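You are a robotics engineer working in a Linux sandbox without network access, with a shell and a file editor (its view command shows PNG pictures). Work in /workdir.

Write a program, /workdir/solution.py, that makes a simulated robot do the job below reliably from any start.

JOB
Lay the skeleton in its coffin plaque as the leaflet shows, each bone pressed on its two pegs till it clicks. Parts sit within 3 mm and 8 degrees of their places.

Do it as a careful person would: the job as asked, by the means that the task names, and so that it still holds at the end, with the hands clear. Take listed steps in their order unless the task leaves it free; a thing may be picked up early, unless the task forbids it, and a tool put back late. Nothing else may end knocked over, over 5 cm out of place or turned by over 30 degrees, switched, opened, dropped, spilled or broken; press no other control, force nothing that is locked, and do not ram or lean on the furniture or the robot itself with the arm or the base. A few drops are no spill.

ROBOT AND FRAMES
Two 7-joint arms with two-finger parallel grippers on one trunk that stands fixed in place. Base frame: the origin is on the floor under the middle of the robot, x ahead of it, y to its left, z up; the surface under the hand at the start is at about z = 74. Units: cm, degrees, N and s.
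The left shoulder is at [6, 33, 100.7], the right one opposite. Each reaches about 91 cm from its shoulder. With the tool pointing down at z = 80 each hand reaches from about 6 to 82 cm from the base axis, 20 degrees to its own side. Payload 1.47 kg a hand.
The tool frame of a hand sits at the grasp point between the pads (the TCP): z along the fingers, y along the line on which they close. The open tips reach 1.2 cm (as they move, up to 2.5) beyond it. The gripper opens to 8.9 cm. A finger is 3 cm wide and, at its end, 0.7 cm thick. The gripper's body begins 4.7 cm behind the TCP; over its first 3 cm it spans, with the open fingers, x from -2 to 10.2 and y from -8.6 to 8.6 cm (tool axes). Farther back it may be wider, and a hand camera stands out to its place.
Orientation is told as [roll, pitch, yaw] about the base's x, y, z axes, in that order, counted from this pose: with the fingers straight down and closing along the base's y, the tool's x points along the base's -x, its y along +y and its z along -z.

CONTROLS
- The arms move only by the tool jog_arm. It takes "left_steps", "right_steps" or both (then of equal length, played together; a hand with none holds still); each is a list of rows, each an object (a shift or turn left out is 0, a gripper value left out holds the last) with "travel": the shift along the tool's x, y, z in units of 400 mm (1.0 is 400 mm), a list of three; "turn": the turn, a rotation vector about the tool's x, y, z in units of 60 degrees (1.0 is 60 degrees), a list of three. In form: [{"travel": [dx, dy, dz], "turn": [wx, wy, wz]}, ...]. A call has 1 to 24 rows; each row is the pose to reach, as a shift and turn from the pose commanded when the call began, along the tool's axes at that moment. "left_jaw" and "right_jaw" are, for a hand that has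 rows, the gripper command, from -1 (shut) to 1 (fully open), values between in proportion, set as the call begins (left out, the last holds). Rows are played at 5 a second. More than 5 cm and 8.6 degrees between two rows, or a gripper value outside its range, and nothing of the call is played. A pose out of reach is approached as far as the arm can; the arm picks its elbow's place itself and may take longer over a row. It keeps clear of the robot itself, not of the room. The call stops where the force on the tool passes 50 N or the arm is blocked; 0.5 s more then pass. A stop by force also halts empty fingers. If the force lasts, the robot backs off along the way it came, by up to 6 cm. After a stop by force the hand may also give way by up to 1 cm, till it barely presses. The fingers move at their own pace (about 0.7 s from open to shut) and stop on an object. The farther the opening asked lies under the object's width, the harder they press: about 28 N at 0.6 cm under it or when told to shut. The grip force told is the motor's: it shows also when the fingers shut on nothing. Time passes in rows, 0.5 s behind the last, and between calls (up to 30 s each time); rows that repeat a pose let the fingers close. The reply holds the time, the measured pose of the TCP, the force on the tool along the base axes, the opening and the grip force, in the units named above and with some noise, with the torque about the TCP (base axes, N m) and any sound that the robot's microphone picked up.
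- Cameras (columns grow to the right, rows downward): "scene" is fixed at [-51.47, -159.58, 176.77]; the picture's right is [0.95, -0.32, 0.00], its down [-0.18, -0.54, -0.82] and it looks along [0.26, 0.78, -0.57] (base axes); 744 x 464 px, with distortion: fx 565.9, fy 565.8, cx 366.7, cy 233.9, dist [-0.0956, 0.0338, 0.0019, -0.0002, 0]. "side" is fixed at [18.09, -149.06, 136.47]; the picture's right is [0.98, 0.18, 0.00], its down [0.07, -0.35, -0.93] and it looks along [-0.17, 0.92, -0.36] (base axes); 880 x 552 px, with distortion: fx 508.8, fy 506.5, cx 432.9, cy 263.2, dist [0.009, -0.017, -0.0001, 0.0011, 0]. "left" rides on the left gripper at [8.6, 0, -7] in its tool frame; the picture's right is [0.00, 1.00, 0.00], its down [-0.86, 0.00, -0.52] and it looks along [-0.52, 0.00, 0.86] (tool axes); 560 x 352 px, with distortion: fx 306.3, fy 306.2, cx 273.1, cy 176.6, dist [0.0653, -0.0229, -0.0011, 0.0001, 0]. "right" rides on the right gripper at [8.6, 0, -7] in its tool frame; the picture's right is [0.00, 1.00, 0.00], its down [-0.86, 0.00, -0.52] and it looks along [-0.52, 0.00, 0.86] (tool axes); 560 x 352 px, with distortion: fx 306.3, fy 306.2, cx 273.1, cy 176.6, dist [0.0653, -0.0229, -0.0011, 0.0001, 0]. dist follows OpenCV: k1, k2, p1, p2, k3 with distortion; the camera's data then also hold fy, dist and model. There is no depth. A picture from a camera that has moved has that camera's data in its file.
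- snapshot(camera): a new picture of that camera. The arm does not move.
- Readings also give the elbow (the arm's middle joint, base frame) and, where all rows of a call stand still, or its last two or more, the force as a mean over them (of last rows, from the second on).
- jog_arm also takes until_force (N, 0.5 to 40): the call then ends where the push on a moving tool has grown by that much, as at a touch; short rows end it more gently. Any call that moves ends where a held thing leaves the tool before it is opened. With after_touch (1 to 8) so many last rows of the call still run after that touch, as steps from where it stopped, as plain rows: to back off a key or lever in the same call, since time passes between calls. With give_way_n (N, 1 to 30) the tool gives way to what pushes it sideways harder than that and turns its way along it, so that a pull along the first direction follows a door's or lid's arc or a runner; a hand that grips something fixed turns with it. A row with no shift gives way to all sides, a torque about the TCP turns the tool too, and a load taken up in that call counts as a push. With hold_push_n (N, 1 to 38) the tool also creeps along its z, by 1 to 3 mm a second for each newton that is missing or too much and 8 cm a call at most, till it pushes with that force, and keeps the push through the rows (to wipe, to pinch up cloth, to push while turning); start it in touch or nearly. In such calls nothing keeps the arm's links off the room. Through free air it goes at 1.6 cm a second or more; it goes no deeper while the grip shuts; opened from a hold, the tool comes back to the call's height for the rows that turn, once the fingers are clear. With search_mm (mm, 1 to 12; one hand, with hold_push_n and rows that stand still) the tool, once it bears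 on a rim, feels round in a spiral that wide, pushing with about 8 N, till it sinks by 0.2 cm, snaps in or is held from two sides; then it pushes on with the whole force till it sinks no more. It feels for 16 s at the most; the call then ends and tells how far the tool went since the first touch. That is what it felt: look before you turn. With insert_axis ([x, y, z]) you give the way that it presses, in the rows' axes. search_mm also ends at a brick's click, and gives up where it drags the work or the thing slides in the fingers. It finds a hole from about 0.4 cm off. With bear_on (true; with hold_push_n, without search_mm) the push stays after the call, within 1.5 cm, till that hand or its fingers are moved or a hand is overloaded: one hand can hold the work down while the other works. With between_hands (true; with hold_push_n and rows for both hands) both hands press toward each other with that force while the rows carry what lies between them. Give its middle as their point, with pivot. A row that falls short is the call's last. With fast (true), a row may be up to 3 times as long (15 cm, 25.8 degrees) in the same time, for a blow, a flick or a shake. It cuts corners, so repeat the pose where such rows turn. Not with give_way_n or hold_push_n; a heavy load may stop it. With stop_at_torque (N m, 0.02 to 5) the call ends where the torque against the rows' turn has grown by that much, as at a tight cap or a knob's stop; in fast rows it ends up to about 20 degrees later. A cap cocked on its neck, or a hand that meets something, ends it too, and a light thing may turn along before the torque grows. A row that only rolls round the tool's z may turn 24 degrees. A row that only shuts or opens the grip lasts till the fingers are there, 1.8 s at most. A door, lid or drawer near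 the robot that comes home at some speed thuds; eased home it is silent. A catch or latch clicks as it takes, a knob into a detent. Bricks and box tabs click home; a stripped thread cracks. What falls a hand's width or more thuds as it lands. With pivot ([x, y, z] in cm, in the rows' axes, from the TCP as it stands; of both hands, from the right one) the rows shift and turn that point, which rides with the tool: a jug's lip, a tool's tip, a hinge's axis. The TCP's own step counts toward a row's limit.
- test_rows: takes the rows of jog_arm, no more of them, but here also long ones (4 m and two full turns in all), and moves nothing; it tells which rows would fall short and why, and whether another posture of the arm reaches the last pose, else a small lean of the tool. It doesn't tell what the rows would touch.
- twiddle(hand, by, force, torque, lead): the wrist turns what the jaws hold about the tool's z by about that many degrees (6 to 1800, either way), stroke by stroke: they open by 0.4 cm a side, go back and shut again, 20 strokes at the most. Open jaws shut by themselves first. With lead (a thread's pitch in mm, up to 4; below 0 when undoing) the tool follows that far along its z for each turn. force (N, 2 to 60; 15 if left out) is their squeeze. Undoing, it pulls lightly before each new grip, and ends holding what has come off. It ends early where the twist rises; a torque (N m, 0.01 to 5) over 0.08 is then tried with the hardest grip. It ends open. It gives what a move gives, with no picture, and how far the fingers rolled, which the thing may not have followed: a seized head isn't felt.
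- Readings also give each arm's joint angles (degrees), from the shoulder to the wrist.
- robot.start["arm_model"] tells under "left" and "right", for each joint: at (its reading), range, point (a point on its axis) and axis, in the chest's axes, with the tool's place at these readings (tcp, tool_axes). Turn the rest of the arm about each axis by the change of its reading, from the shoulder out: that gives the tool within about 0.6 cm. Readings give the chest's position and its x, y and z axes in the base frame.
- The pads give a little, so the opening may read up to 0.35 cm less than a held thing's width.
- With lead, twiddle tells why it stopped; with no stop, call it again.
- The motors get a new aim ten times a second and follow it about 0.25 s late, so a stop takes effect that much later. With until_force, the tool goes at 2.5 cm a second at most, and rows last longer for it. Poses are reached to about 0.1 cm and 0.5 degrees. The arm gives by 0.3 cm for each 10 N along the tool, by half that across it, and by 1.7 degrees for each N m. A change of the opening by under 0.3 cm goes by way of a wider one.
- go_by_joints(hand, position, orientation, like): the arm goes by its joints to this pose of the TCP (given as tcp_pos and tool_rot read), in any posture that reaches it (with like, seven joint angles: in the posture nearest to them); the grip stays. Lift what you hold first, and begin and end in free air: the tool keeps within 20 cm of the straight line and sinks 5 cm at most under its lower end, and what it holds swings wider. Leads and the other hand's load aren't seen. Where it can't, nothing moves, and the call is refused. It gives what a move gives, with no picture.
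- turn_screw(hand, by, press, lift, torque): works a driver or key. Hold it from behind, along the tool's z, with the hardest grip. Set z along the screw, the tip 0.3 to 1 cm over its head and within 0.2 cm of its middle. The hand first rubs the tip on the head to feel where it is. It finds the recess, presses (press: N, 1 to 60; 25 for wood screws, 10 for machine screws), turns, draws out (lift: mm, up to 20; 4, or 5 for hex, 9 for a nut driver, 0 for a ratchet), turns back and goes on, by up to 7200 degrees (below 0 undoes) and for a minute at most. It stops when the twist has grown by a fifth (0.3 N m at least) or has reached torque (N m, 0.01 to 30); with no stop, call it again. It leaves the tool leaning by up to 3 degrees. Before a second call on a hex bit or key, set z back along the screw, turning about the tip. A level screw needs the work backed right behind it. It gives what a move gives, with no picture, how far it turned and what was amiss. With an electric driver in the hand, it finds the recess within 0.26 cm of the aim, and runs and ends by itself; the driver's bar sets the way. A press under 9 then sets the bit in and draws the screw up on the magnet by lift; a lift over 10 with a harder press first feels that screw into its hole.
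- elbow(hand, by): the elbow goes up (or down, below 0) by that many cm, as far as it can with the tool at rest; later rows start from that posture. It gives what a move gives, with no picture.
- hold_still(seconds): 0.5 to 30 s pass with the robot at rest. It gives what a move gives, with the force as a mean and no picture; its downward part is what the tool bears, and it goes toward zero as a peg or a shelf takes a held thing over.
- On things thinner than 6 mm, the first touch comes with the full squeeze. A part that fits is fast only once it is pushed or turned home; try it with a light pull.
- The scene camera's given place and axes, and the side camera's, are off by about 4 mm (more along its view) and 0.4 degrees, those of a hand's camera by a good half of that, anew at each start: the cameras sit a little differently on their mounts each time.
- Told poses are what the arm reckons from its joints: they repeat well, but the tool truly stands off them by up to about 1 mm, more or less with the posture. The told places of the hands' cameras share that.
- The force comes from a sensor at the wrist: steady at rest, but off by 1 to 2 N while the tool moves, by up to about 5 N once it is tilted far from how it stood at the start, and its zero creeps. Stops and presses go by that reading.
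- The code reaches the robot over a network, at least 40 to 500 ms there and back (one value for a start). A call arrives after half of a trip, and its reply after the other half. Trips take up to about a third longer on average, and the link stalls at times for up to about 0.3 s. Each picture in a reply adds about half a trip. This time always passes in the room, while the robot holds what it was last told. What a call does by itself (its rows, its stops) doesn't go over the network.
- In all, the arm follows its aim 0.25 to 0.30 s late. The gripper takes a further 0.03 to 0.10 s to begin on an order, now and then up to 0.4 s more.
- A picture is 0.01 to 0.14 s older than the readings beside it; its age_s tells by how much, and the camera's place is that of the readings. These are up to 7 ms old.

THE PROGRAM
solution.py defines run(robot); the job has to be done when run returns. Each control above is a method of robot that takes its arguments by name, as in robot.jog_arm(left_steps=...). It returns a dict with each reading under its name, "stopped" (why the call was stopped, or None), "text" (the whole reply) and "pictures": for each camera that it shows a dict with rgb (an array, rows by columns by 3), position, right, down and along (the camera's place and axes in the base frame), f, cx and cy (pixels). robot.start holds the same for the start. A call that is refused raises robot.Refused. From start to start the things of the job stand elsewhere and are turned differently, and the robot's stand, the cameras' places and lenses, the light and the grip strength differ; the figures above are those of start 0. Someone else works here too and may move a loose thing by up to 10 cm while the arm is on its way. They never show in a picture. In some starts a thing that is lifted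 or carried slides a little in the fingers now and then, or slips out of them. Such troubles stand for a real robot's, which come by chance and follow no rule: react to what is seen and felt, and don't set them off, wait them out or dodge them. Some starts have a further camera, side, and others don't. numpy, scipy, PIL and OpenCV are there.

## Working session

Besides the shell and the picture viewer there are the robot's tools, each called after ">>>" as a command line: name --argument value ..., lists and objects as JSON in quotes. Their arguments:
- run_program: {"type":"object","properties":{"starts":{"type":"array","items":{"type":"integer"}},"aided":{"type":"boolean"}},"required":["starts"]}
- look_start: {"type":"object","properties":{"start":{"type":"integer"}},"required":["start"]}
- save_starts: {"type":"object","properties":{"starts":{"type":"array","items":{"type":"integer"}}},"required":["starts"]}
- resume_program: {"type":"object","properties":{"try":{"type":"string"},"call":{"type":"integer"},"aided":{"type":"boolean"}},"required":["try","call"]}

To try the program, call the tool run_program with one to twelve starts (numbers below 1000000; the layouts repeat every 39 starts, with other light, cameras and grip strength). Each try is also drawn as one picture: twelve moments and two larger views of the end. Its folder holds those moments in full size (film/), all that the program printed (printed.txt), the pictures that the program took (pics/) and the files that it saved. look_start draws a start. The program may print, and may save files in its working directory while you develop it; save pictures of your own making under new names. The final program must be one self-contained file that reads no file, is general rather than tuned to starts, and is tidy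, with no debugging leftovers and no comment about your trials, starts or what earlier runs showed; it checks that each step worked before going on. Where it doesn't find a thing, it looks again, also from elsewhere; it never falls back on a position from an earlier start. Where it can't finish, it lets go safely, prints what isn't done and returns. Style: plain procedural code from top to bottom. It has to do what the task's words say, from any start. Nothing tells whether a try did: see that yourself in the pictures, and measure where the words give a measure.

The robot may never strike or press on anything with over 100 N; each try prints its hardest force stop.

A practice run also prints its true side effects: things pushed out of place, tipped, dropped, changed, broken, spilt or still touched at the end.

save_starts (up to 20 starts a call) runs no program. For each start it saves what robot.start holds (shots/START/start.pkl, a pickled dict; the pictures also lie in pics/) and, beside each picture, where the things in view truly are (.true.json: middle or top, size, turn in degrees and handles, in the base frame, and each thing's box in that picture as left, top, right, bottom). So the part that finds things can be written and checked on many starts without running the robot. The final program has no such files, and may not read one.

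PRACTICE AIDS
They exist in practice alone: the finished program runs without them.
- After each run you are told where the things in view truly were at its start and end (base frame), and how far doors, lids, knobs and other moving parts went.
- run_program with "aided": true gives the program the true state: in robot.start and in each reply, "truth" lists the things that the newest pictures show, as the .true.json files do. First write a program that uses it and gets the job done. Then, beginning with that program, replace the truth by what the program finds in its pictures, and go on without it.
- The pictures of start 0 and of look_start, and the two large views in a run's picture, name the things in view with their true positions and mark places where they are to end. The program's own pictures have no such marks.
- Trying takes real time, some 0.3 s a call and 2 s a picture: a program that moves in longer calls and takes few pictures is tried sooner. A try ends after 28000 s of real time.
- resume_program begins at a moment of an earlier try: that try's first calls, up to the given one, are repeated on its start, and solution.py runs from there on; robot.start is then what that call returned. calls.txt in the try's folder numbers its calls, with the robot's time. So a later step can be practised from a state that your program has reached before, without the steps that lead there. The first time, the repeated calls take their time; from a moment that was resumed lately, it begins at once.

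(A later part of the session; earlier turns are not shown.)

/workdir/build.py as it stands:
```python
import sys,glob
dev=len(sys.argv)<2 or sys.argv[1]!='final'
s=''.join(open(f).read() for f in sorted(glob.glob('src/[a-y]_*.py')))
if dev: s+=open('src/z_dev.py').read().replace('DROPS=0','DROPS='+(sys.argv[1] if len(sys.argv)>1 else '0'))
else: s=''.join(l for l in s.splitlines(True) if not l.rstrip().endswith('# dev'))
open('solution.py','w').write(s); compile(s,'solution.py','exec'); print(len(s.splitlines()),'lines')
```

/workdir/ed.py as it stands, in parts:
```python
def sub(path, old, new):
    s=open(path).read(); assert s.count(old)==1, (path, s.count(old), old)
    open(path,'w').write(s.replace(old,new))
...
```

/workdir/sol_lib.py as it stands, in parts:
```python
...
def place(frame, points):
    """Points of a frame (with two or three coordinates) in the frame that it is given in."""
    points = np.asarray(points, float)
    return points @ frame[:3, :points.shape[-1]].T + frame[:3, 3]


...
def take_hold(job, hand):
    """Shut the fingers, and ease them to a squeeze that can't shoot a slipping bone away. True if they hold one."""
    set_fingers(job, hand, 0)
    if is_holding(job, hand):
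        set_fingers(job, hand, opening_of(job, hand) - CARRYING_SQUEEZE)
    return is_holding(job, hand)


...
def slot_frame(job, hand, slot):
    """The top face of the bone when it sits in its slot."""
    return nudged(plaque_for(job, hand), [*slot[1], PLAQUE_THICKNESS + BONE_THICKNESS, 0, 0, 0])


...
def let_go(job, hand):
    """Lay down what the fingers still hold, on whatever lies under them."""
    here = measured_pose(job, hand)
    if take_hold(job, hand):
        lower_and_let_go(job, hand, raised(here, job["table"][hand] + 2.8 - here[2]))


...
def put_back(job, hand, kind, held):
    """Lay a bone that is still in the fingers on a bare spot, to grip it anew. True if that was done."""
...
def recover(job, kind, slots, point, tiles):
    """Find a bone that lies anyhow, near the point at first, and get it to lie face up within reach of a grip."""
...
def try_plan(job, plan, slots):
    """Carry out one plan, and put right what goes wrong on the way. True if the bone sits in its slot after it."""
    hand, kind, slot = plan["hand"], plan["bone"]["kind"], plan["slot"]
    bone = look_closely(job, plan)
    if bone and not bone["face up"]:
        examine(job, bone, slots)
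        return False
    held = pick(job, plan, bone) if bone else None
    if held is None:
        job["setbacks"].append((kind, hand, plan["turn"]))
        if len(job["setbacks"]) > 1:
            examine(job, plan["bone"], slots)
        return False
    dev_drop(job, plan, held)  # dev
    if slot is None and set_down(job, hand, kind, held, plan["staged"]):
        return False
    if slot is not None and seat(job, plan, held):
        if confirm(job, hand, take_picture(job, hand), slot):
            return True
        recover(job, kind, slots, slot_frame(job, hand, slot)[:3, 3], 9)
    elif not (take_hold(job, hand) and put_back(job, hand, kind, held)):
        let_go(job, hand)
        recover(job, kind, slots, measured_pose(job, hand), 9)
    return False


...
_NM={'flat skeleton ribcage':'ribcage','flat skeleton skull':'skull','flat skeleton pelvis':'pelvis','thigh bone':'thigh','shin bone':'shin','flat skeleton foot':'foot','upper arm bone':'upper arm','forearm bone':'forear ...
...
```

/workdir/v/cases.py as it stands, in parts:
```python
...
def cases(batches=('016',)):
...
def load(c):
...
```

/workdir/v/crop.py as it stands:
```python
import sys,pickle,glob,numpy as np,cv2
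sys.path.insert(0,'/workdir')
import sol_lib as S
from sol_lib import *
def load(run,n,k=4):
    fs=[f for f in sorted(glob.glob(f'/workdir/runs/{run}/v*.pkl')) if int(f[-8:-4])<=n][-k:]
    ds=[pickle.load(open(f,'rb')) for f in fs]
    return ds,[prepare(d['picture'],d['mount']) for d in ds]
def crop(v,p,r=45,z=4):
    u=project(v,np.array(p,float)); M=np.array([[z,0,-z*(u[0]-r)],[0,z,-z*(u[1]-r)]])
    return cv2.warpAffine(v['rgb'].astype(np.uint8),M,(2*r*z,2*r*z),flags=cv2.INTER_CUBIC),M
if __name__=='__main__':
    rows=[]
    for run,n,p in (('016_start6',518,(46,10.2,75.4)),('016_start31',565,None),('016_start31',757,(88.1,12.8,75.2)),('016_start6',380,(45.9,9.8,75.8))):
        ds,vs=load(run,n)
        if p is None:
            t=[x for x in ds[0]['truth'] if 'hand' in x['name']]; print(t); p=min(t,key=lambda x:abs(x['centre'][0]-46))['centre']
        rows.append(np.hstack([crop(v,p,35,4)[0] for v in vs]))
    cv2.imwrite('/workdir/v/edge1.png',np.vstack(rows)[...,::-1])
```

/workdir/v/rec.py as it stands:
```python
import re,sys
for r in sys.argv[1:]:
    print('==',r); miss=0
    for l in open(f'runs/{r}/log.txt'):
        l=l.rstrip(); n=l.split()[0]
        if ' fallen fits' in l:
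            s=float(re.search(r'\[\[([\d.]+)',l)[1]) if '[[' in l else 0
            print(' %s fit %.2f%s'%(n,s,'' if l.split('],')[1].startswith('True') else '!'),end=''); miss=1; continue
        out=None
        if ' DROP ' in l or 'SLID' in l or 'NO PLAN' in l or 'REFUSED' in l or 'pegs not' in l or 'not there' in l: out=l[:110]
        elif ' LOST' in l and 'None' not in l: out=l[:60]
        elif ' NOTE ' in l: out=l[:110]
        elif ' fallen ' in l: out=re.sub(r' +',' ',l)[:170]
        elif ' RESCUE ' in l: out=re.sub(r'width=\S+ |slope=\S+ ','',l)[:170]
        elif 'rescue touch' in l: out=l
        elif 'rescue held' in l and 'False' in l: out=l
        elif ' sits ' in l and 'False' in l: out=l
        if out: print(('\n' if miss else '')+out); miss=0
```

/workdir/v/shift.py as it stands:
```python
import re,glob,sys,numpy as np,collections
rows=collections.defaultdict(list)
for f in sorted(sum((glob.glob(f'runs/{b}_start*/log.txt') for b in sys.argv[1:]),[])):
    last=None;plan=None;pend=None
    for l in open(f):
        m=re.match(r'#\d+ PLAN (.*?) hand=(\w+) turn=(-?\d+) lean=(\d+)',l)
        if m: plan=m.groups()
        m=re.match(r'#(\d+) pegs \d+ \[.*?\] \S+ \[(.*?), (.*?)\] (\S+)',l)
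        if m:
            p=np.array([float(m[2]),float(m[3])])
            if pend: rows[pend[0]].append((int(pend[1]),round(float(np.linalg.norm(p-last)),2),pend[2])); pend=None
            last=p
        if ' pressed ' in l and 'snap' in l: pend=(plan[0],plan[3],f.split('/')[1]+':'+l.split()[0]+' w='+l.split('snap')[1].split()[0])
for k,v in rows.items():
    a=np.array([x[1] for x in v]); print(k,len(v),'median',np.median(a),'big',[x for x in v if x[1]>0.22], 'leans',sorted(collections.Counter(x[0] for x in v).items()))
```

View /workdir/v/contact.png

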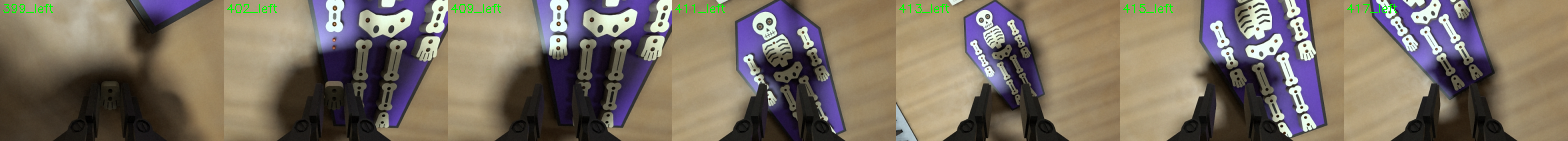

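```bash
cd /workdir; cp solution.py final_v6.py; cat > /tmp/e.py <<'EOF'
from ed import *
sub(F,'''        recover(job, kind, slots, slot_frame(job, hand, slot)[:3, 3], 9)
    elif not (take_hold(job, hand) and put_back(job, hand, kind, held)):
        let_go(job, hand)
''','''        print(f"The {kind} clicked but is not in its place.")
        recover(job, kind, slots, slot_frame(job, hand, slot)[:3, 3], 9)
    elif take_hold(job, hand) and put_back(job, hand, kind, held):
        print(f"The {kind} slid in the fingers or missed its pegs, and was laid down to be gripped anew.")
    else:
        print(f"The {kind} slipped from the fingers and is looked for.")
        let_go(job, hand)
''')
EOF
PYTHONPATH=. python3 /tmp/e.py; python3 build.py; cp solution.py sol_lib.py; python3 build.py 2; sed -n '/^def try_plan/,/^def lay_bone/p' src/f_run.py
```

```text
1768 lines
1768 lines
def try_plan(job, plan, slots):
    """Carry out one plan, and put right what goes wrong on the way. True if the bone sits in its slot after it."""
    hand, kind, slot = plan["hand"], plan["bone"]["kind"], plan["slot"]
    bone = look_closely(job, plan)
    if bone and not bone["face up"]:
        examine(job, bone, slots)
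        return False
    held = pick(job, plan, bone) if bone else None
    if held is None:
        job["setbacks"].append((kind, hand, plan["turn"]))
        if len(job["setbacks"]) > 1:
            examine(job, plan["bone"], slots)
        return False
    dev_drop(job, plan, held)  # dev
    if slot is None and set_down(job, hand, kind, held, plan["staged"]):
        return False
    if slot is not None and seat(job, plan, held):
        if confirm(job, hand, take_picture(job, hand), slot):
            return True
        print(f"The {kind} clicked but is not in its place.")
        recover(job, kind, slots, slot_frame(job, hand, slot)[:3, 3], 9)
    elif take_hold(job, hand) and put_back(job, hand, kind, held):
        print(f"The {kind} slid in the fingers or missed its pegs, and was laid down to be gripped anew.")
    else:
        print(f"The {kind} slipped from the fingers and is looked for.")
        let_go(job, hand)
        recover(job, kind, slots, measured_pose(job, hand), 9)
    return False


def lay_bone(job, kind, slots):
```

>>> run_program --starts '[10,12,14,17,19,22,25,28,33,36]' --aided true

```text
start 10: the program ran to its end; ended at 1502 s after 762 calls; force stops 0; side effects: none; picture: runs/018_start10/film.png
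truly, at the start (base frame, cm): coffin plaque middle [70.0, 5.4, 75.0], turned -93.0 degrees; flat skeleton ribcage middle [68.0, -21.9, 74.5], turned -87.0 degrees; flat skeleton skull middle [47.1, -16.2, 74.5], turned -94.0 degrees; flat skeleton pelvis middle [75.4, -22.5, 74.5], turned 51.0 degrees; thigh bone middle [48.6, 4.1, 74.5], turned -179.0 degrees; thigh bone middle [77.2, -14.6, 74.5], turned -43.0 degrees; shin bone middle [79.6, 32.3, 74.5], turned 137.0 degrees; shin bone middle [66.0, -8.9, 74.5], turned 176.0 degrees; flat skeleton foot middle [53.2, 27.8, 74.5], turned 52.0 degrees; flat skeleton foot middle [57.8, -14.9, 74.5], turned -99.0 degrees; upper arm bone middle [61.5, 25.9, 74.5], turned -135.0 degrees; upper arm bone middle [56.8, -9.0, 74.5], turned -151.0 degrees; forearm bone middle [51.4, 21.0, 74.5], turned 127.0 degrees; forearm bone middle [85.9, -20.0, 74.5], turned -133.0 degrees; flat skeleton hand middle [73.1, 20.8, 74.5], turned -174.0 degrees; flat skeleton hand middle [59.4, -22.8, 74.5], turned -64.0 degrees
truly, at the end (base frame, cm): coffin plaque middle [70.1, 5.4, 75.0], turned -93.0 degrees; flat skeleton ribcage middle [75.6, 5.1, 75.8], turned -93.0 degrees; flat skeleton skull middle [80.7, 4.8, 75.8], turned -93.0 degrees; flat skeleton pelvis middle [71.4, 5.3, 75.8], turned -93.0 degrees; thigh bone middle [67.2, 3.6, 75.8], turned 87.0 degrees; thigh bone middle [67.4, 7.4, 75.8], turned -93.0 degrees; shin bone middle [62.5, 7.7, 75.8], turned 87.0 degrees; shin bone middle [62.3, 3.9, 75.8], turned 87.0 degrees; flat skeleton foot middle [58.7, 7.9, 75.8], turned -93.0 degrees; flat skeleton foot middle [58.5, 4.1, 75.8], turned -94.0 degrees; upper arm bone middle [76.0, 10.3, 75.8], turned -93.0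 degrees; upper arm bone middle [75.5, -0.2, 75.8], turned -94.0 degrees; forearm bone middle [72.4, 10.5, 75.8], turned 86.0 degrees; forearm bone middle [71.8, 0.0, 75.8], turned 86.0 degrees; flat skeleton hand middle [69.0, 10.7, 75.8], turned -92.0 degrees; flat skeleton hand middle [68.5, 0.1, 75.8], turned -94.0 degrees
The ribcage slipped from the fingers and is looked for.
The pelvis slipped from the fingers and is looked for.
The thigh slipped from the fingers and is looked for.
The thigh slid in the fingers or missed its pegs, and was laid down to be gripped anew.
The shin slid in the fingers or missed its pegs, and was laid down to be gripped anew.
The foot slipped from the fingers and is looked for.
The forearm slipped from the fingers and is looked for.
All fifteen bones have clicked on their pegs.

start 12: the program ran to its end; ended at 1011 s after 540 calls; force stops 0; side effects: none; picture: runs/018_start12/film.png
truly, at the start (base frame, cm): coffin plaque middle [59.0, 4.0, 75.0], turned -90.0 degrees; flat skeleton ribcage middle [47.5, -20.5, 74.5], turned 6.0 degrees; flat skeleton skull middle [56.6, -9.8, 74.5], turned 162.0 degrees; flat skeleton pelvis middle [55.4, -18.1, 74.5], turned 118.0 degrees; thigh bone middle [71.0, 25.7, 74.5], turned -104.0 degrees; thigh bone middle [43.7, -11.7, 74.5], turned -171.0 degrees; shin bone middle [58.0, 21.0, 74.5], turned 151.0 degrees; shin bone middle [68.8, -12.4, 74.5], turned 164.0 degrees; flat skeleton foot middle [49.4, 27.1, 74.5], turned -88.0 degrees; flat skeleton foot middle [63.9, -16.5, 74.5], turned 82.0 degrees; upper arm bone middle [43.8, 21.5, 74.5], turned 170.0 degrees; upper arm bone middle [63.8, -23.7, 74.5], turned 84.0 degrees; forearm bone middle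 [37.7, 14.4, 74.5], turned 136.0 degrees; forearm bone middle [39.0, -6.2, 74.5], turned -100.0 degrees; flat skeleton hand middle [35.6, 4.7, 74.5], turned 179.0 degrees; flat skeleton hand middle [70.5, -21.2, 74.5], turned 50.0 degrees
truly, at the end (base frame, cm): coffin plaque middle [58.9, 3.9, 75.0], turned -90.0 degrees; flat skeleton ribcage middle [64.4, 4.0, 75.8], turned -89.0 degrees; flat skeleton skull middle [69.5, 4.0, 75.8], turned -90.0 degrees; flat skeleton pelvis middle [60.2, 4.0, 75.8], turned -90.0 degrees; thigh bone middle [56.1, 5.8, 75.8], turned -89.0 degrees; thigh bone middle [56.1, 2.0, 75.8], turned -90.0 degrees; shin bone middle [51.2, 2.0, 75.8], turned 90.0 degrees; shin bone middle [51.2, 5.8, 75.8], turned 90.0 degrees; flat skeleton foot middle [47.4, 5.8, 75.8], turned -90.0 degrees; flat skeleton foot middle [47.4, 2.0, 75.8], turned -90.0 degrees; upper arm bone middle [64.6, 9.3, 75.8], turned 90.0 degrees; upper arm bone middle [64.6, -1.3, 75.8], turned 90.0 degrees; forearm bone middle [60.9, 9.3, 75.8], turned -88.0 degrees; forearm bone middle [60.9, -1.3, 75.8], turned -89.0 degrees; flat skeleton hand middle [57.5, 9.2, 75.8], turned -89.0 degrees; flat skeleton hand middle [57.6, -1.4, 75.8], turned -89.0 degrees
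The skull slipped from the fingers and is looked for.
The shin slipped from the fingers and is looked for.
The forearm slipped from the fingers and is looked for.
The hand slipped from the fingers and is looked for.
All fifteen bones have clicked on their pegs.

start 14: the program ran to its end; ended at 1162 s after 588 calls; force stops 0; side effects: none; picture: runs/018_start14/film.png
truly, at the start (base frame, cm): coffin plaque middle [59.7, 13.1, 75.0], turned -93.0 degrees; flat skeleton ribcage middle [56.6, -10.5, 74.5], turned -51.0 degrees; flat skeleton skull middle [33.8, 0.4, 74.5], turned 43.0 degrees; flat skeleton pelvis middle [68.5, -2.6, 74.5], turned -42.0 degrees; thigh bone middle [39.9, 33.4, 74.5], turned -82.0 degrees; thigh bone middle [35.5, -13.6, 74.5], turned 83.0 degrees; shin bone middle [58.1, 32.6, 74.5], turned 81.0 degrees; shin bone middle [52.3, 29.2, 74.5], turned -8.0 degrees; flat skeleton foot middle [43.1, 26.8, 74.5], turned 106.0 degrees; flat skeleton foot middle [52.9, -2.1, 74.5], turned 40.0 degrees; upper arm bone middle [61.5, 42.4, 74.5], turned 33.0 degrees; upper arm bone middle [46.5, -6.0, 74.5], turned 9.0 degrees; forearm bone middle [53.2, 39.4, 74.5], turned 49.0 degrees; forearm bone middle [66.7, -13.6, 74.5], turned -162.0 degrees; flat skeleton hand middle [70.2, 28.3, 74.5], turned 169.0 degrees; flat skeleton hand middle [37.3, 13.3, 74.5], turned -57.0 degrees
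truly, at the end (base frame, cm): coffin plaque middle [59.7, 13.1, 75.0], turned -93.0 degrees; flat skeleton ribcage middle [65.2, 12.9, 75.8], turned -93.0 degrees; flat skeleton skull middle [70.3, 12.6, 75.8], turned -92.0 degrees; flat skeleton pelvis middle [61.0, 13.1, 75.8], turned -92.0 degrees; thigh bone middle [57.0, 15.2, 75.8], turned 87.0 degrees; thigh bone middle [56.8, 11.4, 75.8], turned 87.0 degrees; shin bone middle [51.9, 11.6, 75.8], turned 87.0 degrees; shin bone middle [52.1, 15.4, 75.8], turned 87.0 degrees; flat skeleton foot middle [48.3, 15.6, 75.8], turned -93.0 degrees; flat skeleton foot middle [48.2, 11.8, 75.8], turned -92.0 degrees; upper arm bone middle [65.7, 18.2, 75.8], turned 87.0 degrees; upper arm bone middle [65.2, 7.6, 75.8], turned -93.0 degrees; forearm bone middle [62.0, 18.3, 75.8], turned 87.0 degrees; forearm bone middle [61.5, 7.8, 75.8], turned 87.0 degrees; flat skeleton hand middle [58.7, 18.5, 75.8], turned -92.0 degrees; flat skeleton hand middle [58.1, 7.9, 75.8], turned -93.0 degrees
The pelvis slipped from the fingers and is looked for.
The shin slipped from the fingers and is looked for.
The foot slipped from the fingers and is looked for.
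The hand slipped from the fingers and is looked for.
All fifteen bones have clicked on their pegs.

start 17: the program ran to its end; ended at 1146 s after 556 calls; force stops 0; side effects: none; picture: runs/018_start17/film.png
truly, at the start (base frame, cm): coffin plaque middle [69.3, 12.9, 75.0], turned -89.0 degrees; flat skeleton ribcage middle [42.0, 1.3, 74.5], turned -26.0 degrees; flat skeleton skull middle [50.3, -12.9, 74.5], turned 58.0 degrees; flat skeleton pelvis middle [59.2, -19.9, 74.5], turned 45.0 degrees; thigh bone middle [52.3, 29.4, 74.5], turned -1.0 degrees; thigh bone middle [68.6, -12.9, 74.5], turned 125.0 degrees; shin bone middle [68.5, 35.2, 74.5], turned -43.0 degrees; shin bone middle [67.4, 26.7, 74.5], turned -134.0 degrees; flat skeleton foot middle [61.8, 27.8, 74.5], turned 69.0 degrees; flat skeleton foot middle [58.4, 0.5, 74.5], turned -125.0 degrees; upper arm bone middle [88.6, 37.6, 74.5], turned 136.0 degrees; upper arm bone middle [49.2, 17.7, 74.5], turned -77.0 degrees; forearm bone middle [60.8, 44.8, 74.5], turned -128.0 degrees; forearm bone middle [76.5, -16.0, 74.5], turned 104.0 degrees; flat skeleton hand middle [80.1, 28.4, 74.5], turned 123.0 degrees; flat skeleton hand middle [58.9, -5.5, 74.5], turned 168.0 degrees
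truly, at the end (base frame, cm): coffin plaque middle [69.3, 12.9, 75.0], turned -89.0 degrees; flat skeleton ribcage middle [74.8, 13.0, 75.8], turned -89.0 degrees; flat skeleton skull middle [79.9, 13.1, 75.8], turned -89.0 degrees; flat skeleton pelvis middle [70.6, 12.9, 75.8], turned -88.0 degrees; thigh bone middle [66.5, 14.7, 75.8], turned 91.0 degrees; thigh bone middle [66.5, 10.9, 75.8], turned 91.0 degrees; shin bone middle [61.6, 10.8, 75.8], turned -89.0 degrees; shin bone middle [61.6, 14.6, 75.8], turned -89.0 degrees; flat skeleton foot middle [57.8, 14.6, 75.8], turned -89.0 degrees; flat skeleton foot middle [57.9, 10.8, 75.8], turned -89.0 degrees; upper arm bone middle [75.1, 7.7, 75.8], turned 91.0 degrees; upper arm bone middle [74.9, 18.3, 75.8], turned -89.0 degrees; forearm bone middle [71.2, 18.2, 75.8], turned -89.0 degrees; forearm bone middle [71.4, 7.6, 75.8], turned 91.0 degrees; flat skeleton hand middle [67.9, 18.1, 75.8], turned -89.0 degrees; flat skeleton hand middle [68.1, 7.5, 75.8], turned -90.0 degrees
The pelvis slipped from the fingers and is looked for.
The shin slipped from the fingers and is looked for.
The foot slipped from the fingers and is looked for.
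The upper arm slipped from the fingers and is looked for.
All fifteen bones have clicked on their pegs.

start 19: the program ran to its end; ended at 1093 s after 561 calls; force stops 0; side effects: none; picture: runs/018_start19/film.png
truly, at the start (base frame, cm): coffin plaque middle [64.0, 9.0, 75.0], turned -90.0 degrees; flat skeleton ribcage middle [45.2, -14.9, 74.5], turned -49.0 degrees; flat skeleton skull middle [54.1, -18.6, 74.5], turned 120.0 degrees; flat skeleton pelvis middle [62.5, -21.6, 74.5], turned -46.0 degrees; thigh bone middle [54.5, 22.1, 74.5], turned -66.0 degrees; thigh bone middle [62.9, -3.0, 74.5], turned -100.0 degrees; shin bone middle [70.9, 33.3, 74.5], turned 31.0 degrees; shin bone middle [64.8, -9.2, 74.5], turned -127.0 degrees; flat skeleton foot middle [70.0, 25.6, 74.5], turned 6.0 degrees; flat skeleton foot middle [46.2, 15.4, 74.5], turned 31.0 degrees; upper arm bone middle [63.4, 37.0, 74.5], turned -147.0 degrees; upper arm bone middle [42.3, 1.8, 74.5], turned 79.0 degrees; forearm bone middle [47.3, 28.6, 74.5], turned 75.0 degrees; forearm bone middle [85.5, 25.0, 74.5], turned 160.0 degrees; flat skeleton hand middle [53.7, 31.7, 74.5], turned 62.0 degrees; flat skeleton hand middle [73.4, -6.9, 74.5], turned 60.0 degrees
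truly, at the end (base frame, cm): coffin plaque middle [64.0, 9.0, 75.0], turned -90.0 degrees; flat skeleton ribcage middle [69.5, 9.0, 75.8], turned -89.0 degrees; flat skeleton skull middle [74.6, 9.0, 75.8], turned -89.0 degrees; flat skeleton pelvis middle [65.3, 9.0, 75.8], turned -89.0 degrees; thigh bone middle [61.2, 10.9, 75.8], turned -90.0 degrees; thigh bone middle [61.2, 7.1, 75.8], turned -90.0 degrees; shin bone middle [56.3, 10.8, 75.8], turned 90.0 degrees; shin bone middle [56.3, 7.0, 75.8], turned -90.0 degrees; flat skeleton foot middle [52.5, 10.8, 75.8], turned -90.0 degrees; flat skeleton foot middle [52.5, 7.0, 75.8], turned -91.0 degrees; upper arm bone middle [69.7, 14.3, 75.8], turned -90.0 degrees; upper arm bone middle [69.7, 3.7, 75.8], turned 89.0 degrees; forearm bone middle [66.0, 14.3, 75.8], turned 90.0 degrees; forearm bone middle [66.0, 3.7, 75.8], turned -90.0 degrees; flat skeleton hand middle [62.7, 3.7, 75.8], turned -91.0 degrees; flat skeleton hand middle [62.7, 14.3, 75.8], turned -90.0 degrees
The skull slipped from the fingers and is looked for.
The thigh slipped from the fingers and is looked for.
The upper arm slipped from the fingers and is looked for.
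The upper arm slipped from the fingers and is looked for.
All fifteen bones have clicked on their pegs.

start 22: the program ran to its end; ended at 1004 s after 539 calls; force stops 0; side effects: none; picture: runs/018_start22/film.png
truly, at the start (base frame, cm): coffin plaque middle [64.0, 14.0, 75.0], turned -90.0 degrees; flat skeleton ribcage middle [73.7, -3.9, 74.5], turned 67.0 degrees; flat skeleton skull middle [42.7, 12.7, 74.5], turned 146.0 degrees; flat skeleton pelvis middle [74.6, -15.9, 74.5], turned -68.0 degrees; thigh bone middle [66.6, 43.7, 74.5], turned 107.0 degrees; thigh bone middle [56.1, 0.4, 74.5], turned -15.0 degrees; shin bone middle [77.4, 32.1, 74.5], turned 126.0 degrees; shin bone middle [66.2, 30.6, 74.5], turned 96.0 degrees; flat skeleton foot middle [40.0, 36.7, 74.5], turned -156.0 degrees; flat skeleton foot middle [45.8, 3.2, 74.5], turned 32.0 degrees; upper arm bone middle [58.8, 27.1, 74.5], turned 28.0 degrees; upper arm bone middle [65.7, -10.2, 74.5], turned -109.0 degrees; forearm bone middle [60.1, 40.3, 74.5], turned -170.0 degrees; forearm bone middle [54.0, -16.4, 74.5], turned 14.0 degrees; flat skeleton hand middle [64.7, 36.3, 74.5], turned -177.0 degrees; flat skeleton hand middle [44.5, -3.4, 74.5], turned 167.0 degrees
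truly, at the end (base frame, cm): coffin plaque middle [64.0, 14.0, 75.0], turned -90.0 degrees; flat skeleton ribcage middle [69.5, 14.0, 75.8], turned -90.0 degrees; flat skeleton skull middle [74.6, 14.0, 75.8], turned -90.0 degrees; flat skeleton pelvis middle [65.3, 14.0, 75.8], turned -90.0 degrees; thigh bone middle [61.2, 15.9, 75.8], turned 90.0 degrees; thigh bone middle [61.2, 12.1, 75.8], turned -90.0 degrees; shin bone middle [56.3, 15.9, 75.8], turned 90.0 degrees; shin bone middle [56.3, 12.1, 75.8], turned -90.0 degrees; flat skeleton foot middle [52.6, 15.9, 75.8], turned -91.0 degrees; flat skeleton foot middle [52.6, 12.1, 75.8], turned -91.0 degrees; upper arm bone middle [69.7, 19.3, 75.8], turned 90.0 degrees; upper arm bone middle [69.7, 8.7, 75.8], turned -90.0 degrees; forearm bone middle [66.0, 19.3, 75.8], turned 90.0 degrees; forearm bone middle [66.0, 8.7, 75.8], turned 90.0 degrees; flat skeleton hand middle [62.7, 19.3, 75.8], turned -91.0 degrees; flat skeleton hand middle [62.7, 8.7, 75.8], turned -90.0 degrees
The thigh slipped from the fingers and is looked for.
The shin slipped from the fingers and is looked for.
The shin slipped from the fingers and is looked for.
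The upper arm slipped from the fingers and is looked for.
All fifteen bones have clicked on their pegs.

start 25: the program ran to its end; ended at 1965 s after 559 calls; force stops 0; side effects: none; picture: runs/018_start25/film.png
truly, at the start (base frame, cm): coffin plaque middle [70.1, 4.0, 75.0], turned -88.0 degrees; flat skeleton ribcage middle [79.5, -13.8, 74.5], turned -100.0 degrees; flat skeleton skull middle [60.3, -24.0, 74.5], turned 163.0 degrees; flat skeleton pelvis middle [82.5, -27.2, 74.5], turned -23.0 degrees; thigh bone middle [74.9, 30.4, 74.5], turned 75.0 degrees; thigh bone middle [70.7, -12.0, 74.5], turned -113.0 degrees; shin bone middle [75.2, 17.4, 74.5], turned 75.0 degrees; shin bone middle [83.7, -19.6, 74.5], turned 83.0 degrees; flat skeleton foot middle [55.4, 18.1, 74.5], turned 162.0 degrees; flat skeleton foot middle [60.5, -17.3, 74.5], turned -50.0 degrees; upper arm bone middle [62.1, 29.9, 74.5], turned -13.0 degrees; upper arm bone middle [72.1, -26.6, 74.5], turned 113.0 degrees; forearm bone middle [69.6, 25.2, 74.5], turned 24.0 degrees; forearm bone middle [50.4, -14.3, 74.5], turned -147.0 degrees; flat skeleton hand middle [49.8, 14.4, 74.5], turned 156.0 degrees; flat skeleton hand middle [51.5, -27.2, 74.5], turned -93.0 degrees
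truly, at the end (base frame, cm): coffin plaque middle [70.1, 4.0, 75.0], turned -88.0 degrees; flat skeleton ribcage middle [75.6, 4.2, 75.8], turned -88.0 degrees; flat skeleton skull middle [74.2, 1.3, 76.6], turned -100.0 degrees; flat skeleton pelvis middle [82.5, -27.2, 74.5], turned -23.0 degrees; thigh bone middle [74.9, 30.4, 74.5], turned 75.0 degrees; thigh bone middle [70.7, -12.0, 74.5], turned -113.0 degrees; shin bone middle [75.2, 17.4, 74.5], turned 75.0 degrees; shin bone middle [83.7, -19.6, 74.5], turned 83.0 degrees; flat skeleton foot middle [55.4, 18.1, 74.5], turned 162.0 degrees; flat skeleton foot middle [60.5, -17.3, 74.5], turned -50.0 degrees; upper arm bone middle [62.1, 29.9, 74.5], turned -13.0 degrees; upper arm bone middle [72.1, -26.6, 74.5], turned 113.0 degrees; forearm bone middle [69.6, 25.2, 74.5], turned 24.0 degrees; forearm bone middle [50.4, -14.3, 74.5], turned -147.0 degrees; flat skeleton hand middle [49.8, 14.4, 74.5], turned 156.0 degrees; flat skeleton hand middle [51.5, -27.2, 74.5], turned -93.0 degrees
The skull slipped from the fingers and is looked for.
Not laid: skull, pelvis, thigh, thigh, shin, shin, foot, foot, upper arm, upper arm, forearm, forearm, hand, hand

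start 28: the program ran to its end; ended at 1338 s after 621 calls; force stops 0; side effects: none; picture: runs/018_start28/film.png
truly, at the start (base frame, cm): coffin plaque middle [64.0, -1.0, 75.0], turned -90.0 degrees; flat skeleton ribcage middle [58.7, -25.0, 74.5], turned 75.0 degrees; flat skeleton skull middle [57.1, -33.2, 74.5], turned -45.0 degrees; flat skeleton pelvis middle [76.6, -25.1, 74.5], turned -66.0 degrees; thigh bone middle [58.4, 22.4, 74.5], turned -57.0 degrees; thigh bone middle [47.8, -20.4, 74.5], turned -147.0 degrees; shin bone middle [49.7, 23.0, 74.5], turned 42.0 degrees; shin bone middle [60.3, -13.8, 74.5], turned -22.0 degrees; flat skeleton foot middle [44.4, 8.4, 74.5], turned 122.0 degrees; flat skeleton foot middle [70.1, 15.9, 74.5], turned 169.0 degrees; upper arm bone middle [84.7, 20.6, 74.5], turned -8.0 degrees; upper arm bone middle [42.9, -4.1, 74.5], turned 79.0 degrees; forearm bone middle [65.2, 18.2, 74.5], turned 26.0 degrees; forearm bone middle [42.2, 3.1, 74.5], turned -124.0 degrees; flat skeleton hand middle [77.6, 11.4, 74.5], turned -163.0 degrees; flat skeleton hand middle [40.4, -16.9, 74.5], turned 61.0 degrees
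truly, at the end (base frame, cm): coffin plaque middle [64.0, -1.0, 75.0], turned -90.0 degrees; flat skeleton ribcage middle [69.5, -1.0, 75.8], turned -90.0 degrees; flat skeleton skull middle [74.6, -1.0, 75.8], turned -90.0 degrees; flat skeleton pelvis middle [65.3, -1.0, 75.8], turned -90.0 degrees; thigh bone middle [61.2, 0.9, 75.8], turned -90.0 degrees; thigh bone middle [61.2, -2.9, 75.8], turned -90.0 degrees; shin bone middle [56.3, 0.9, 75.8], turned -90.0 degrees; shin bone middle [56.3, -2.9, 75.8], turned -90.0 degrees; flat skeleton foot middle [52.5, -2.9, 75.8], turned -90.0 degrees; flat skeleton foot middle [52.5, 0.9, 75.8], turned -90.0 degrees; upper arm bone middle [69.7, -6.3, 75.8], turned 90.0 degrees; upper arm bone middle [69.7, 4.3, 75.8], turned 90.0 degrees; forearm bone middle [66.0, 4.3, 75.8], turned 90.0 degrees; forearm bone middle [66.0, -6.3, 75.8], turned -90.0 degrees; flat skeleton hand middle [62.7, 4.3, 75.8], turned -89.0 degrees; flat skeleton hand middle [62.7, -6.3, 75.8], turned -89.0 degrees
The skull slipped from the fingers and is looked for.
The forearm slipped from the fingers and is looked for.
The forearm slipped from the fingers and is looked for.
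The hand slipped from the fingers and is looked for.
All fifteen bones have clicked on their pegs.

start 33: the program ran to its end; ended at 1098 s after 566 calls; force stops 0; side effects: none; picture: runs/018_start33/film.png
truly, at the start (base frame, cm): coffin plaque middle [56.2, 13.5, 75.0], turned 176.0 degrees; flat skeleton ribcage middle [34.8, -15.0, 74.5], turned 165.0 degrees; flat skeleton skull middle [38.0, 6.2, 74.5], turned 81.0 degrees; flat skeleton pelvis middle [69.5, -11.1, 74.5], turned -9.0 degrees; thigh bone middle [66.2, 32.6, 74.5], turned -140.0 degrees; thigh bone middle [78.4, -16.1, 74.5], turned 29.0 degrees; shin bone middle [48.9, 32.0, 74.5], turned -20.0 degrees; shin bone middle [34.1, 14.4, 74.5], turned -161.0 degrees; flat skeleton foot middle [59.9, 31.0, 74.5], turned 68.0 degrees; flat skeleton foot middle [61.7, -17.7, 74.5], turned -8.0 degrees; upper arm bone middle [34.9, 23.7, 74.5], turned -72.0 degrees; upper arm bone middle [69.6, -3.1, 74.5], turned -27.0 degrees; forearm bone middle [41.8, 12.8, 74.5], turned -131.0 degrees; forearm bone middle [37.1, -6.0, 74.5], turned 120.0 degrees; flat skeleton hand middle [69.2, 40.9, 74.5], turned -132.0 degrees; flat skeleton hand middle [57.3, -9.4, 74.5], turned -33.0 degrees
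truly, at the end (base frame, cm): coffin plaque middle [56.3, 13.5, 75.0], turned 177.0 degrees; flat skeleton ribcage middle [56.0, 8.0, 75.8], turned 177.0 degrees; flat skeleton skull middle [55.7, 3.0, 75.8], turned 176.0 degrees; flat skeleton pelvis middle [56.2, 12.2, 75.8], turned 176.0 degrees; thigh bone middle [58.4, 16.2, 75.8], turned -4.0 degrees; thigh bone middle [54.6, 16.4, 75.8], turned 177.0 degrees; shin bone middle [54.9, 21.3, 75.8], turned 176.0 degrees; shin bone middle [58.7, 21.1, 75.8], turned 176.0 degrees; flat skeleton foot middle [58.9, 24.9, 75.8], turned 176.0 degrees; flat skeleton foot middle [55.1, 25.1, 75.8], turned 176.0 degrees; upper arm bone middle [50.7, 8.2, 75.8], turned -4.0 degrees; upper arm bone middle [61.2, 7.5, 75.8], turned -3.0 degrees; forearm bone middle [50.9, 11.9, 75.8], turned -4.0 degrees; forearm bone middle [61.5, 11.2, 75.8], turned 176.0 degrees; flat skeleton hand middle [51.1, 15.2, 75.8], turned 177.0 degrees; flat skeleton hand middle [61.7, 14.5, 75.8], turned 177.0 degrees
The thigh slipped from the fingers and is looked for.
The upper arm slipped from the fingers and is looked for.
The upper arm slipped from the fingers and is looked for.
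The forearm slipped from the fingers and is looked for.
The hand slipped from the fingers and is looked for.
All fifteen bones have clicked on their pegs.

start 36: the program ran to its end; ended at 1106 s after 597 calls; force stops 0; side effects: none; picture: runs/018_start36/film.png
truly, at the start (base frame, cm): coffin plaque middle [69.2, 14.1, 75.0], turned -89.0 degrees; flat skeleton ribcage middle [62.1, 0.0, 74.5], turned -81.0 degrees; flat skeleton skull middle [53.6, 0.1, 74.5], turned -119.0 degrees; flat skeleton pelvis middle [65.9, -11.2, 74.5], turned 126.0 degrees; thigh bone middle [62.1, 27.8, 74.5], turned -78.0 degrees; thigh bone middle [79.0, -15.1, 74.5], turned 150.0 degrees; shin bone middle [51.4, 24.9, 74.5], turned -9.0 degrees; shin bone middle [51.5, 7.5, 74.5], turned 157.0 degrees; flat skeleton foot middle [65.1, 37.5, 74.5], turned -115.0 degrees; flat skeleton foot middle [68.3, 28.7, 74.5], turned -15.0 degrees; upper arm bone middle [75.4, 35.9, 74.5], turned 81.0 degrees; upper arm bone middle [51.7, -12.9, 74.5], turned 150.0 degrees; forearm bone middle [81.2, 37.4, 74.5], turned 38.0 degrees; forearm bone middle [79.9, -6.5, 74.5], turned -17.0 degrees; flat skeleton hand middle [53.8, 44.1, 74.5], turned -30.0 degrees; flat skeleton hand middle [68.9, -1.9, 74.5], turned -71.0 degrees
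truly, at the end (base frame, cm): coffin plaque middle [69.7, 11.1, 75.0], turned -92.0 degrees; flat skeleton skull middle [80.3, 10.8, 75.8], turned -92.0 degrees; flat skeleton pelvis middle [71.0, 11.1, 75.8], turned -92.0 degrees; thigh bone middle [66.9, 9.4, 75.8], turned 87.0 degrees; thigh bone middle [67.0, 13.1, 75.8], turned 88.0 degrees; shin bone middle [62.1, 13.3, 75.8], turned -92.0 degrees; shin bone middle [62.0, 9.5, 75.8], turned 87.0 degrees; flat skeleton foot middle [58.3, 13.5, 75.8], turned -92.0 degrees; flat skeleton foot middle [58.2, 9.7, 75.8], turned -92.0 degrees; upper arm bone middle [75.6, 16.2, 75.8], turned 88.0 degrees; forearm bone middle [71.5, 5.8, 75.8], turned 88.0 degrees; forearm bone middle [71.9, 16.4, 75.8], turned 88.0 degrees; flat skeleton hand middle [68.6, 16.5, 75.8], turned -93.0 degrees; flat skeleton hand middle [68.2, 5.9, 75.8], turned -92.0 degrees; short spider leg middle [58.6, 54.2, 76.3], turned -90.0 degrees; short spider leg middle [62.2, 54.2, 76.3], turned -90.0 degrees
The thigh slipped from the fingers and is looked for.
The shin slipped from the fingers and is looked for.
The upper arm slipped from the fingers and is looked for.
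The forearm slipped from the fingers and is looked for.
All fifteen bones have clicked on their pegs.
```

```bash
cd /workdir; python3 v/rec.py 018_start25 | cut -c1-220 | head -40; grep -n "fallen fits" runs/018_start25/log.txt | head -3
```

```text
== 018_start25
#92 DROP skull 1 [73.99, 2.74, 81.85, -8.32, 30.0]
 #100 fit 0.62! #106 fit 0.54! #114 fit 0.35 #118 fit 0.64 #124 fit 0.59 #134 fit 0.29 #138 fit 0.67! #148 fit 0.30 #152 fit 0.44!
#152 NO PLAN skull 0 0
#170 NO PLAN skull 1 0
#191 NO PLAN skull 2 0
 #203 fit 0.30! #211 fit 0.30! #219 fit 0.22! #227 fit 0.38! #235 fit 0.34 #243 fit 0.21 #251 fit 0.28! #259 fit 0.23 #263 fit 0.72 #271 fit 0.35 #278 fit 0.69 #288 fit 0.28! #298 fit 0.33 #302 fit 0.59 #306 fit 0.60 #31
#356 NO PLAN skull 3 0
#374 NO PLAN skull 4 0
#392 NO PLAN skull 5 0
 #404 fit 0.30! #412 fit 0.29! #420 fit 0.22 #428 fit 0.38! #436 fit 0.32 #444 fit 0.20 #452 fit 0.32! #460 fit 0.23! #464 fit 0.71 #472 fit 0.35 #479 fit 0.70! #489 fit 0.27! #499 fit 0.34! #503 fit 0.61 #507 fit 0.60 #
#557 NO PLAN skull 6 0
26:#100 fallen fits [[0.62,[74.27, 1.46, 76.48],False],[0.52,[77.28, 4.56, 76.48],False],[0.45,[65.95, -0.85, 77.77],True]]
27:#106 fallen fits [[0.54,[79.77, -3.9, 76.11],False],[0.52,[79.74, -4.05, 76.67],True],[0.50,[79.78, -3.53, 74.96],False]]
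28:#114 fallen fits [[0.35,[57.33, 3.05, 77.92],True],[0.32,[57.54, 3.33, 78.44],True],[0.30,[66.85, -2.17, 76.52],False]]
```

```bash
cd /workdir; python3 v/rec.py 018_start10 018_start12 018_start14 018_start17 018_start19 018_start22 018_start28 018_start33 018_start36 | grep -v "RESCUE" | sed -e 's/normal.*true/T/' | cut -c1-150 | grep -v "^#[0-9]* fallen" | tr '\n' ' ' | sed 's/== /\n== /g' | cut -c1-1500; python3 v/shift.py 018 2>&1 | tail -12
```

```text
== 018_start10 #74 DROP ribcage 0 [62.22, 1.24, 82.68, 25.53, 55.0]  #86 fit 0.87  #107 fit 0.84 #173 NOTE jog_arm [stopped in row 13 (left hand): the held thing left the tool; the commanded pose is now the  #173 LOST stopped in row 13 (left hand): the held thing left  #185 fit 0.71  #193 fit 0.90 #223 REFUSED go_by_joints it found no way there; nothing moved #225 REFUSED go_by_joints it found no way there; nothing moved #228 DROP thigh 3 [59.08, 4.11, 82.94, 26.44, 55.0]  #243 fit 0.89  #266 fit 0.94 #277 SLID #333 SLID #393 DROP foot 7 [55.42, -6.18, 81.8, -6.06, 10.0]  #407 fit 0.80  #415 fit 0.91 #552 NOTE jog_arm [stopped in row 4 (right hand): the held thing left the tool; the commanded pose is now the  #555 DROP forearm 12 [66.44, 0.07, 81.79, -1.28, 10.0]  #567 fit 0.40! #575 fit 0.24! #583 fit 0.36 #587 fit 0.54! #597 fit 0.44! #607 fit 0.24 #611 fit 0.55! #621 fit 0.38 #625 fit 0.52! #625 NO PLAN forearm 0 0 #643 NO PLAN forearm 1 0 #664 NO PLAN forearm 2 0  #674 fit 0.63  #696 fit 0.86 
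== 018_start12 #77 close look: not there skull [56.47, -9.88, 74.98] [[foot,0.90],[skull,0.75]]  #89 fit 0.89  #97 fit 0.87 #110 DROP skull 1 [60.03, -2.09, 81.68, -43.12, 10.0]  #122 fit 0.89  #143 fit 0.88 #250 DROP shin 5 [48.35, 8.61, 81.74, 11.23, 10.0]  #262 fit 0.91  #285 fit 0.89 #437 DROP forearm 12 [46.85, 11.64, 81.76, 23.12, 10.0]  #451 fit 0.78 #501 DROP hand 14 [55.39, -4.48, 81.85, 22.36, 10.0]  #513 fit 0.75 
== 018_start14 #124 DROP pelvis 2 [62.15, 6.8, 81.43, 19.34, 10.0]  #138 fit 0.93  #159 fit 0.89 #244 DROP shin 5 [48.56, 19.33, 82.84, -27.66, -25.0]  #256 fit 0.80  #264 fit 0.94 #353 DROP foot 8 [43.49, 9.84, 81.76, 33.73, 10.0]  #367 fit 0.81  #378 fit 0.87 #509 DROP hand 14 [62.51, 23.93, 81.82, -55.13, 10.0]  #521 fit 0.61  #529 fit 0.69  #550 fit 0.78 #554 close look: not there hand [46.01, -0.03, 75.15] [] #556 NO PLAN hand 0 0 
== 018_start17 #128 DROP pelvis 2 [64.98, 11.64, 81.54, -7.33, 10.0]  #140 fit 0.84  #161 fit 0.86 #202 REFUSED go_by_joints it found no way there; nothing moved #251 DROP shin 5 [61.75, 20.8, 81.82, -21.29, 10.0]  #263 fit 0.83 #311 DROP foot 7 [54.67, 7.03, 82.85, -12.71, -25.0]  #323 fit 0.84 #411 close look: not there upper arm [46.0, 0.0, 75.15] [[upper arm,0.94]] #423 DROP upper arm 10 [62.2, 5.12, 81.89, -23.81, 10.0]  #435 fit 0.86 #547 sits hand False 0.15 0.19 [-0.03, 0.42] 
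== 018_start19 #91 DROP skull 1 [65.06, 5.38, 82.83, 29.93, 55.0]  #103 fit 0.68  #111 fit 0.75  #132 fit 0.87 #204 DROP thigh 4 [56.15, 12.06, 81.99, 3.07, 22.0]  #218 fit 0.84  #240 fit 0.88 #348 DROP upper arm 9 [59.72, 3.3, 81.81, -1.65, 10.0]  #360 fit 0.92  #381 fit 0.86 #413 DROP upper arm 10 [64.34, 20.84, 81.95, -16.2, 10.0]  #425 fit 0.89 #531 close look: not there hand [73.6, -6.87, 75.09] [] 
== 018_start22 #131 DROP thigh 3 [56.07, 2.8, 82.89, -19.44, 55.0]  #143 fit 0.87  #151 fit 0.94 #201 DROP shin 5 [55.41, 20.13, 82.82, 1.93, -25.0]  #213 fit 0.75  #234 fit 0.89 #265 DROP shin 6 [53.17, 17.06, 82.84, 2.55, -25.0]  #277 fit 0.81  #298 fit 0.92 #375 DROP upper arm 9 [63.91, 20.45, 82.83, 42.77, 55.0]  #387 fit 0.76  #395 fit 0.81  #417 fit 0.91 #531 sits hand False 0.11 0.17 [0.09, -0.34] 
== 018_start28 #97 DROP skull 1 [68.54, -6.08, 81.72, 7.34, 18.0]  #109 fit 0.80  #113 fit 0.80  #137 fit 0.72  #158 fit 0.89 #379 DROP forearm 11 [53.92, 3.81, 82.74, -17.47, 55.0]  #391 fit 0.90  #414 fit 0.86 #444 DROP forearm 12 [54.5, 3.35, 81.81, -50.49, 10.0]  #456 fit 0.76  #478 fit 0.83 #508 DROP hand 13 [61.33, 5.82, 81.93, -13.45, 18.0]  #520 fit 0.69  #528 fit 0.74 #549 NO PLAN hand 0 1 #557 NO PLAN hand 1 1  #569 fit 0.76  #592 fit 0.80 
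== 018_start33 #111 close look: not there thigh [66.13, 32.61, 75.01] [[foot,0.90]] #168 DROP thigh 4 [52.25, 9.89, 81.98, 72.69, 22.0]  #182 fit 0.84  #203 fit 0.94 #320 DROP upper arm 9 [65.98, -1.01, 81.85, 72.41, 10.0]  #332 fit 0.91  #336 fit 0.95 #366 DROP upper arm 10 [45.36, 9.6, 82.84, 65.04, -25.0]  #380 fit 0.87 #410 DROP forearm 11 [44.48, 14.15, 82.79, 28.9, 55.0]  #422 fit 0.67  #443 fit 0.90 #490 NOTE jog_arm [stopped in row 10 (left hand): the held thing left the tool; the commanded pose is now the  #490 LOST stopped in row 10 (left hand): the held thing left  #502 fit 0.77  #510 fit 0.80 #558 sits hand False 0.25 0.00 [0.09, -0.25] 
== 018_start36 #146 DROP thigh 3 [61.77, 20.92, 81.88, 5.35, 22.0]  #158 fit 0.86  #179 fit 0.86 #251 DROP shin 6 [52.77, 21.62, 81.8, 61.13, 10.0]  #265 fit 0.93  #286 fit 0.89 #371 DROP upper arm 10 [62.22, -2.15, 82.83, 22.98, 55.0]  #383 fit 0.40 #393 fit 0.29 #401 fit 0.30! #405 fit 0.97  #409 fit 0.96  #426 fit 0.95 #460 DROP forearm 11 [68.76, 20.02, 81.91, -10.22, 22.0]  #472 fit 0.83  #494 fit 0.84 #589 sits hand False 0.15 0.00 [-0.2, -0.32] 
ribcage 9 median 0.02 big [] leans [(10, 8), (14, 1)]
skull 9 median 0.04 big [] leans [(10, 5), (18, 3), (26, 1)]
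pelvis 9 median 0.04 big [] leans [(10, 7), (14, 1), (18, 1)]
thigh 18 median 0.055 big [] leans [(22, 18)]
shin 18 median 0.035 big [] leans [(10, 18)]
foot 18 median 0.05 big [] leans [(10, 17), (22, 1)]
upper arm 18 median 0.04 big [] leans [(10, 16), (14, 1), (18, 1)]
forearm 18 median 0.04 big [] leans [(10, 16), (18, 1), (30, 1)]
hand 9 median 0.07 big [] leans [(10, 9)]
```

```bash
cd /workdir/v; cat > one.py <<'EOF'
from cases import *
from crop import crop
from sol_lib import _NM
cs={(c['run'],c['n']):c for c in cases(('018',))}
rows=[]
for key,p in ((('018_start25',100),(74.2,1.3,76.6)),(('018_start10',567),None),(('018_start10',674),None)):
    c=cs[key]; job,hand,vs,centre,truth=load(c)
    ts=[x for x in truth if _NM[x['name']]==c['kind']]; print(key,len(vs),centre.round(1),[(x['centre'],x['tilt'],x['yaw']) for x in ts])
    if p is None: p=max(ts,key=lambda x:abs(x['centre'][2]-75.8)+x['tilt'])['centre']
    ims=[crop(v,p,50,3)[0] for v in vs]; rows.append(np.hstack(ims+[ims[0]*0]*(4-len(ims))))
cv2.imwrite('edge1.png',np.vstack(rows)[...,::-1])
EOF
python3 one.py; cd ..; awk '{n=substr($1,2)+0} n>=545 && n<=700' runs/018_start10/log.txt | grep -v "fallen fits" | cut -c1-220;  awk '{n=substr($1,2)+0} n>=215 && n<=228' runs/018_start10/log.txt | cut -c1-250
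```

```text
('018_start25', 100) 2 [74.   2.7 75.4] [([74.2, 1.3, 76.6], 25, -100.0)]
('018_start10', 567) 4 [66.3 -0.  75.4] [([72.3, 10.5, 75.8], 0, 86.0), ([50.1, -3.9, 75.5], 90, 138.0)]
('018_start10', 674) 4 [50.  -3.9 75.5] [([72.3, 10.5, 75.8], 0, 86.0), ([50.1, -3.9, 75.5], 90, 138.0)]
#546 touch True 74.03
#550 gripped forearm like 0.75 moved [-0.04, -0.07] -0.25 w 1.89 true [[0.16,0.05,0.10,1,0]]
#552 NOTE jog_arm [stopped in row 4 (right hand): the held thing left the tool; the commanded pose is now the measured one]
#555 DROP forearm 12 [66.44, 0.07, 81.79, -1.28, 10.0]
#555 LOST None
#559 plaque [70.08, 5.34] -93.60 was [70.03, 5.41] -93.17
#559   by pegs [70.03, 5.41] -93.17
#625 NO PLAN forearm 0 0
#643 NO PLAN forearm 1 0
#650 travel short right 0 [62.95, -8.42, 92.86, 21.0, 53.0] True [62.92, -8.45, 92.83, 21.14, 52.9] None [-143.00,-17.40,165.90,132.30,-1.30,-22.10,5.90]
#664 NO PLAN forearm 2 0
#666 plaque [70.19, 5.39] -91.60 was [70.03, 5.41] -93.17
#666   by pegs [70.03, 5.41] -93.17
#674 fallen forearm 4 [50.08, -3.79, 75.6] normal [-0.68, -0.73, -0.0] votes [-0.21,0.31] true [[[50.10,-3.90,75.50],90]]
#674 RESCUE hand=left pose=[51.2, -2.59, 77.09, 47.04, -26.0] width=1.89 play=0.45 overlap=0.68 way=[left,0,1] slope=0.01 lean=60 cost=6.31
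#680 rescue held 1.82 True
#696 fallen forearm 4 [49.92, -3.95, 74.58] normal [0.03, -0.04, 1.0] votes [2.41,0] true [[[50.00,-4.00,74.50],0]]
#696 PLAN forearm hand=left turn=180 lean=10 slot=[forearm,[5.30,2.00]] cost=2.19 flip=-180 [49.94, -3.97] t 1395.60
#698 close look forearm 0.93 [49.92, -4.0] 104.58 was [49.94, -3.97] print 0.99
#700 touch True 74.03
#216 touch True 74.00
#220 gripped thigh like 0.78 moved [-0.01, 0.0] -0.27 w 1.28 true [[0.04,-0.07,0.06,0,0]]
#222 travel short left 0 [59.08, 4.11, 82.94, 26.44, 55.0] True [59.08, 4.06, 82.96, 26.25, 55.1] None [50.00,56.40,2.50,79.50,106.80,-59.10,-52.70]
#223 REFUSED go_by_joints it found no way there; nothing moved
#224 travel short left 1 [59.08, 4.11, 82.94, 26.44, 55.0] True [59.1, 4.1, 82.94, 26.36, 55.1] None [48.80,56.70,4.20,79.20,105.80,-60.20,-52.80]
#225 REFUSED go_by_joints it found no way there; nothing moved
#228 DROP thigh 3 [59.08, 4.11, 82.94, 26.44, 55.0]
#228 LOST None
```

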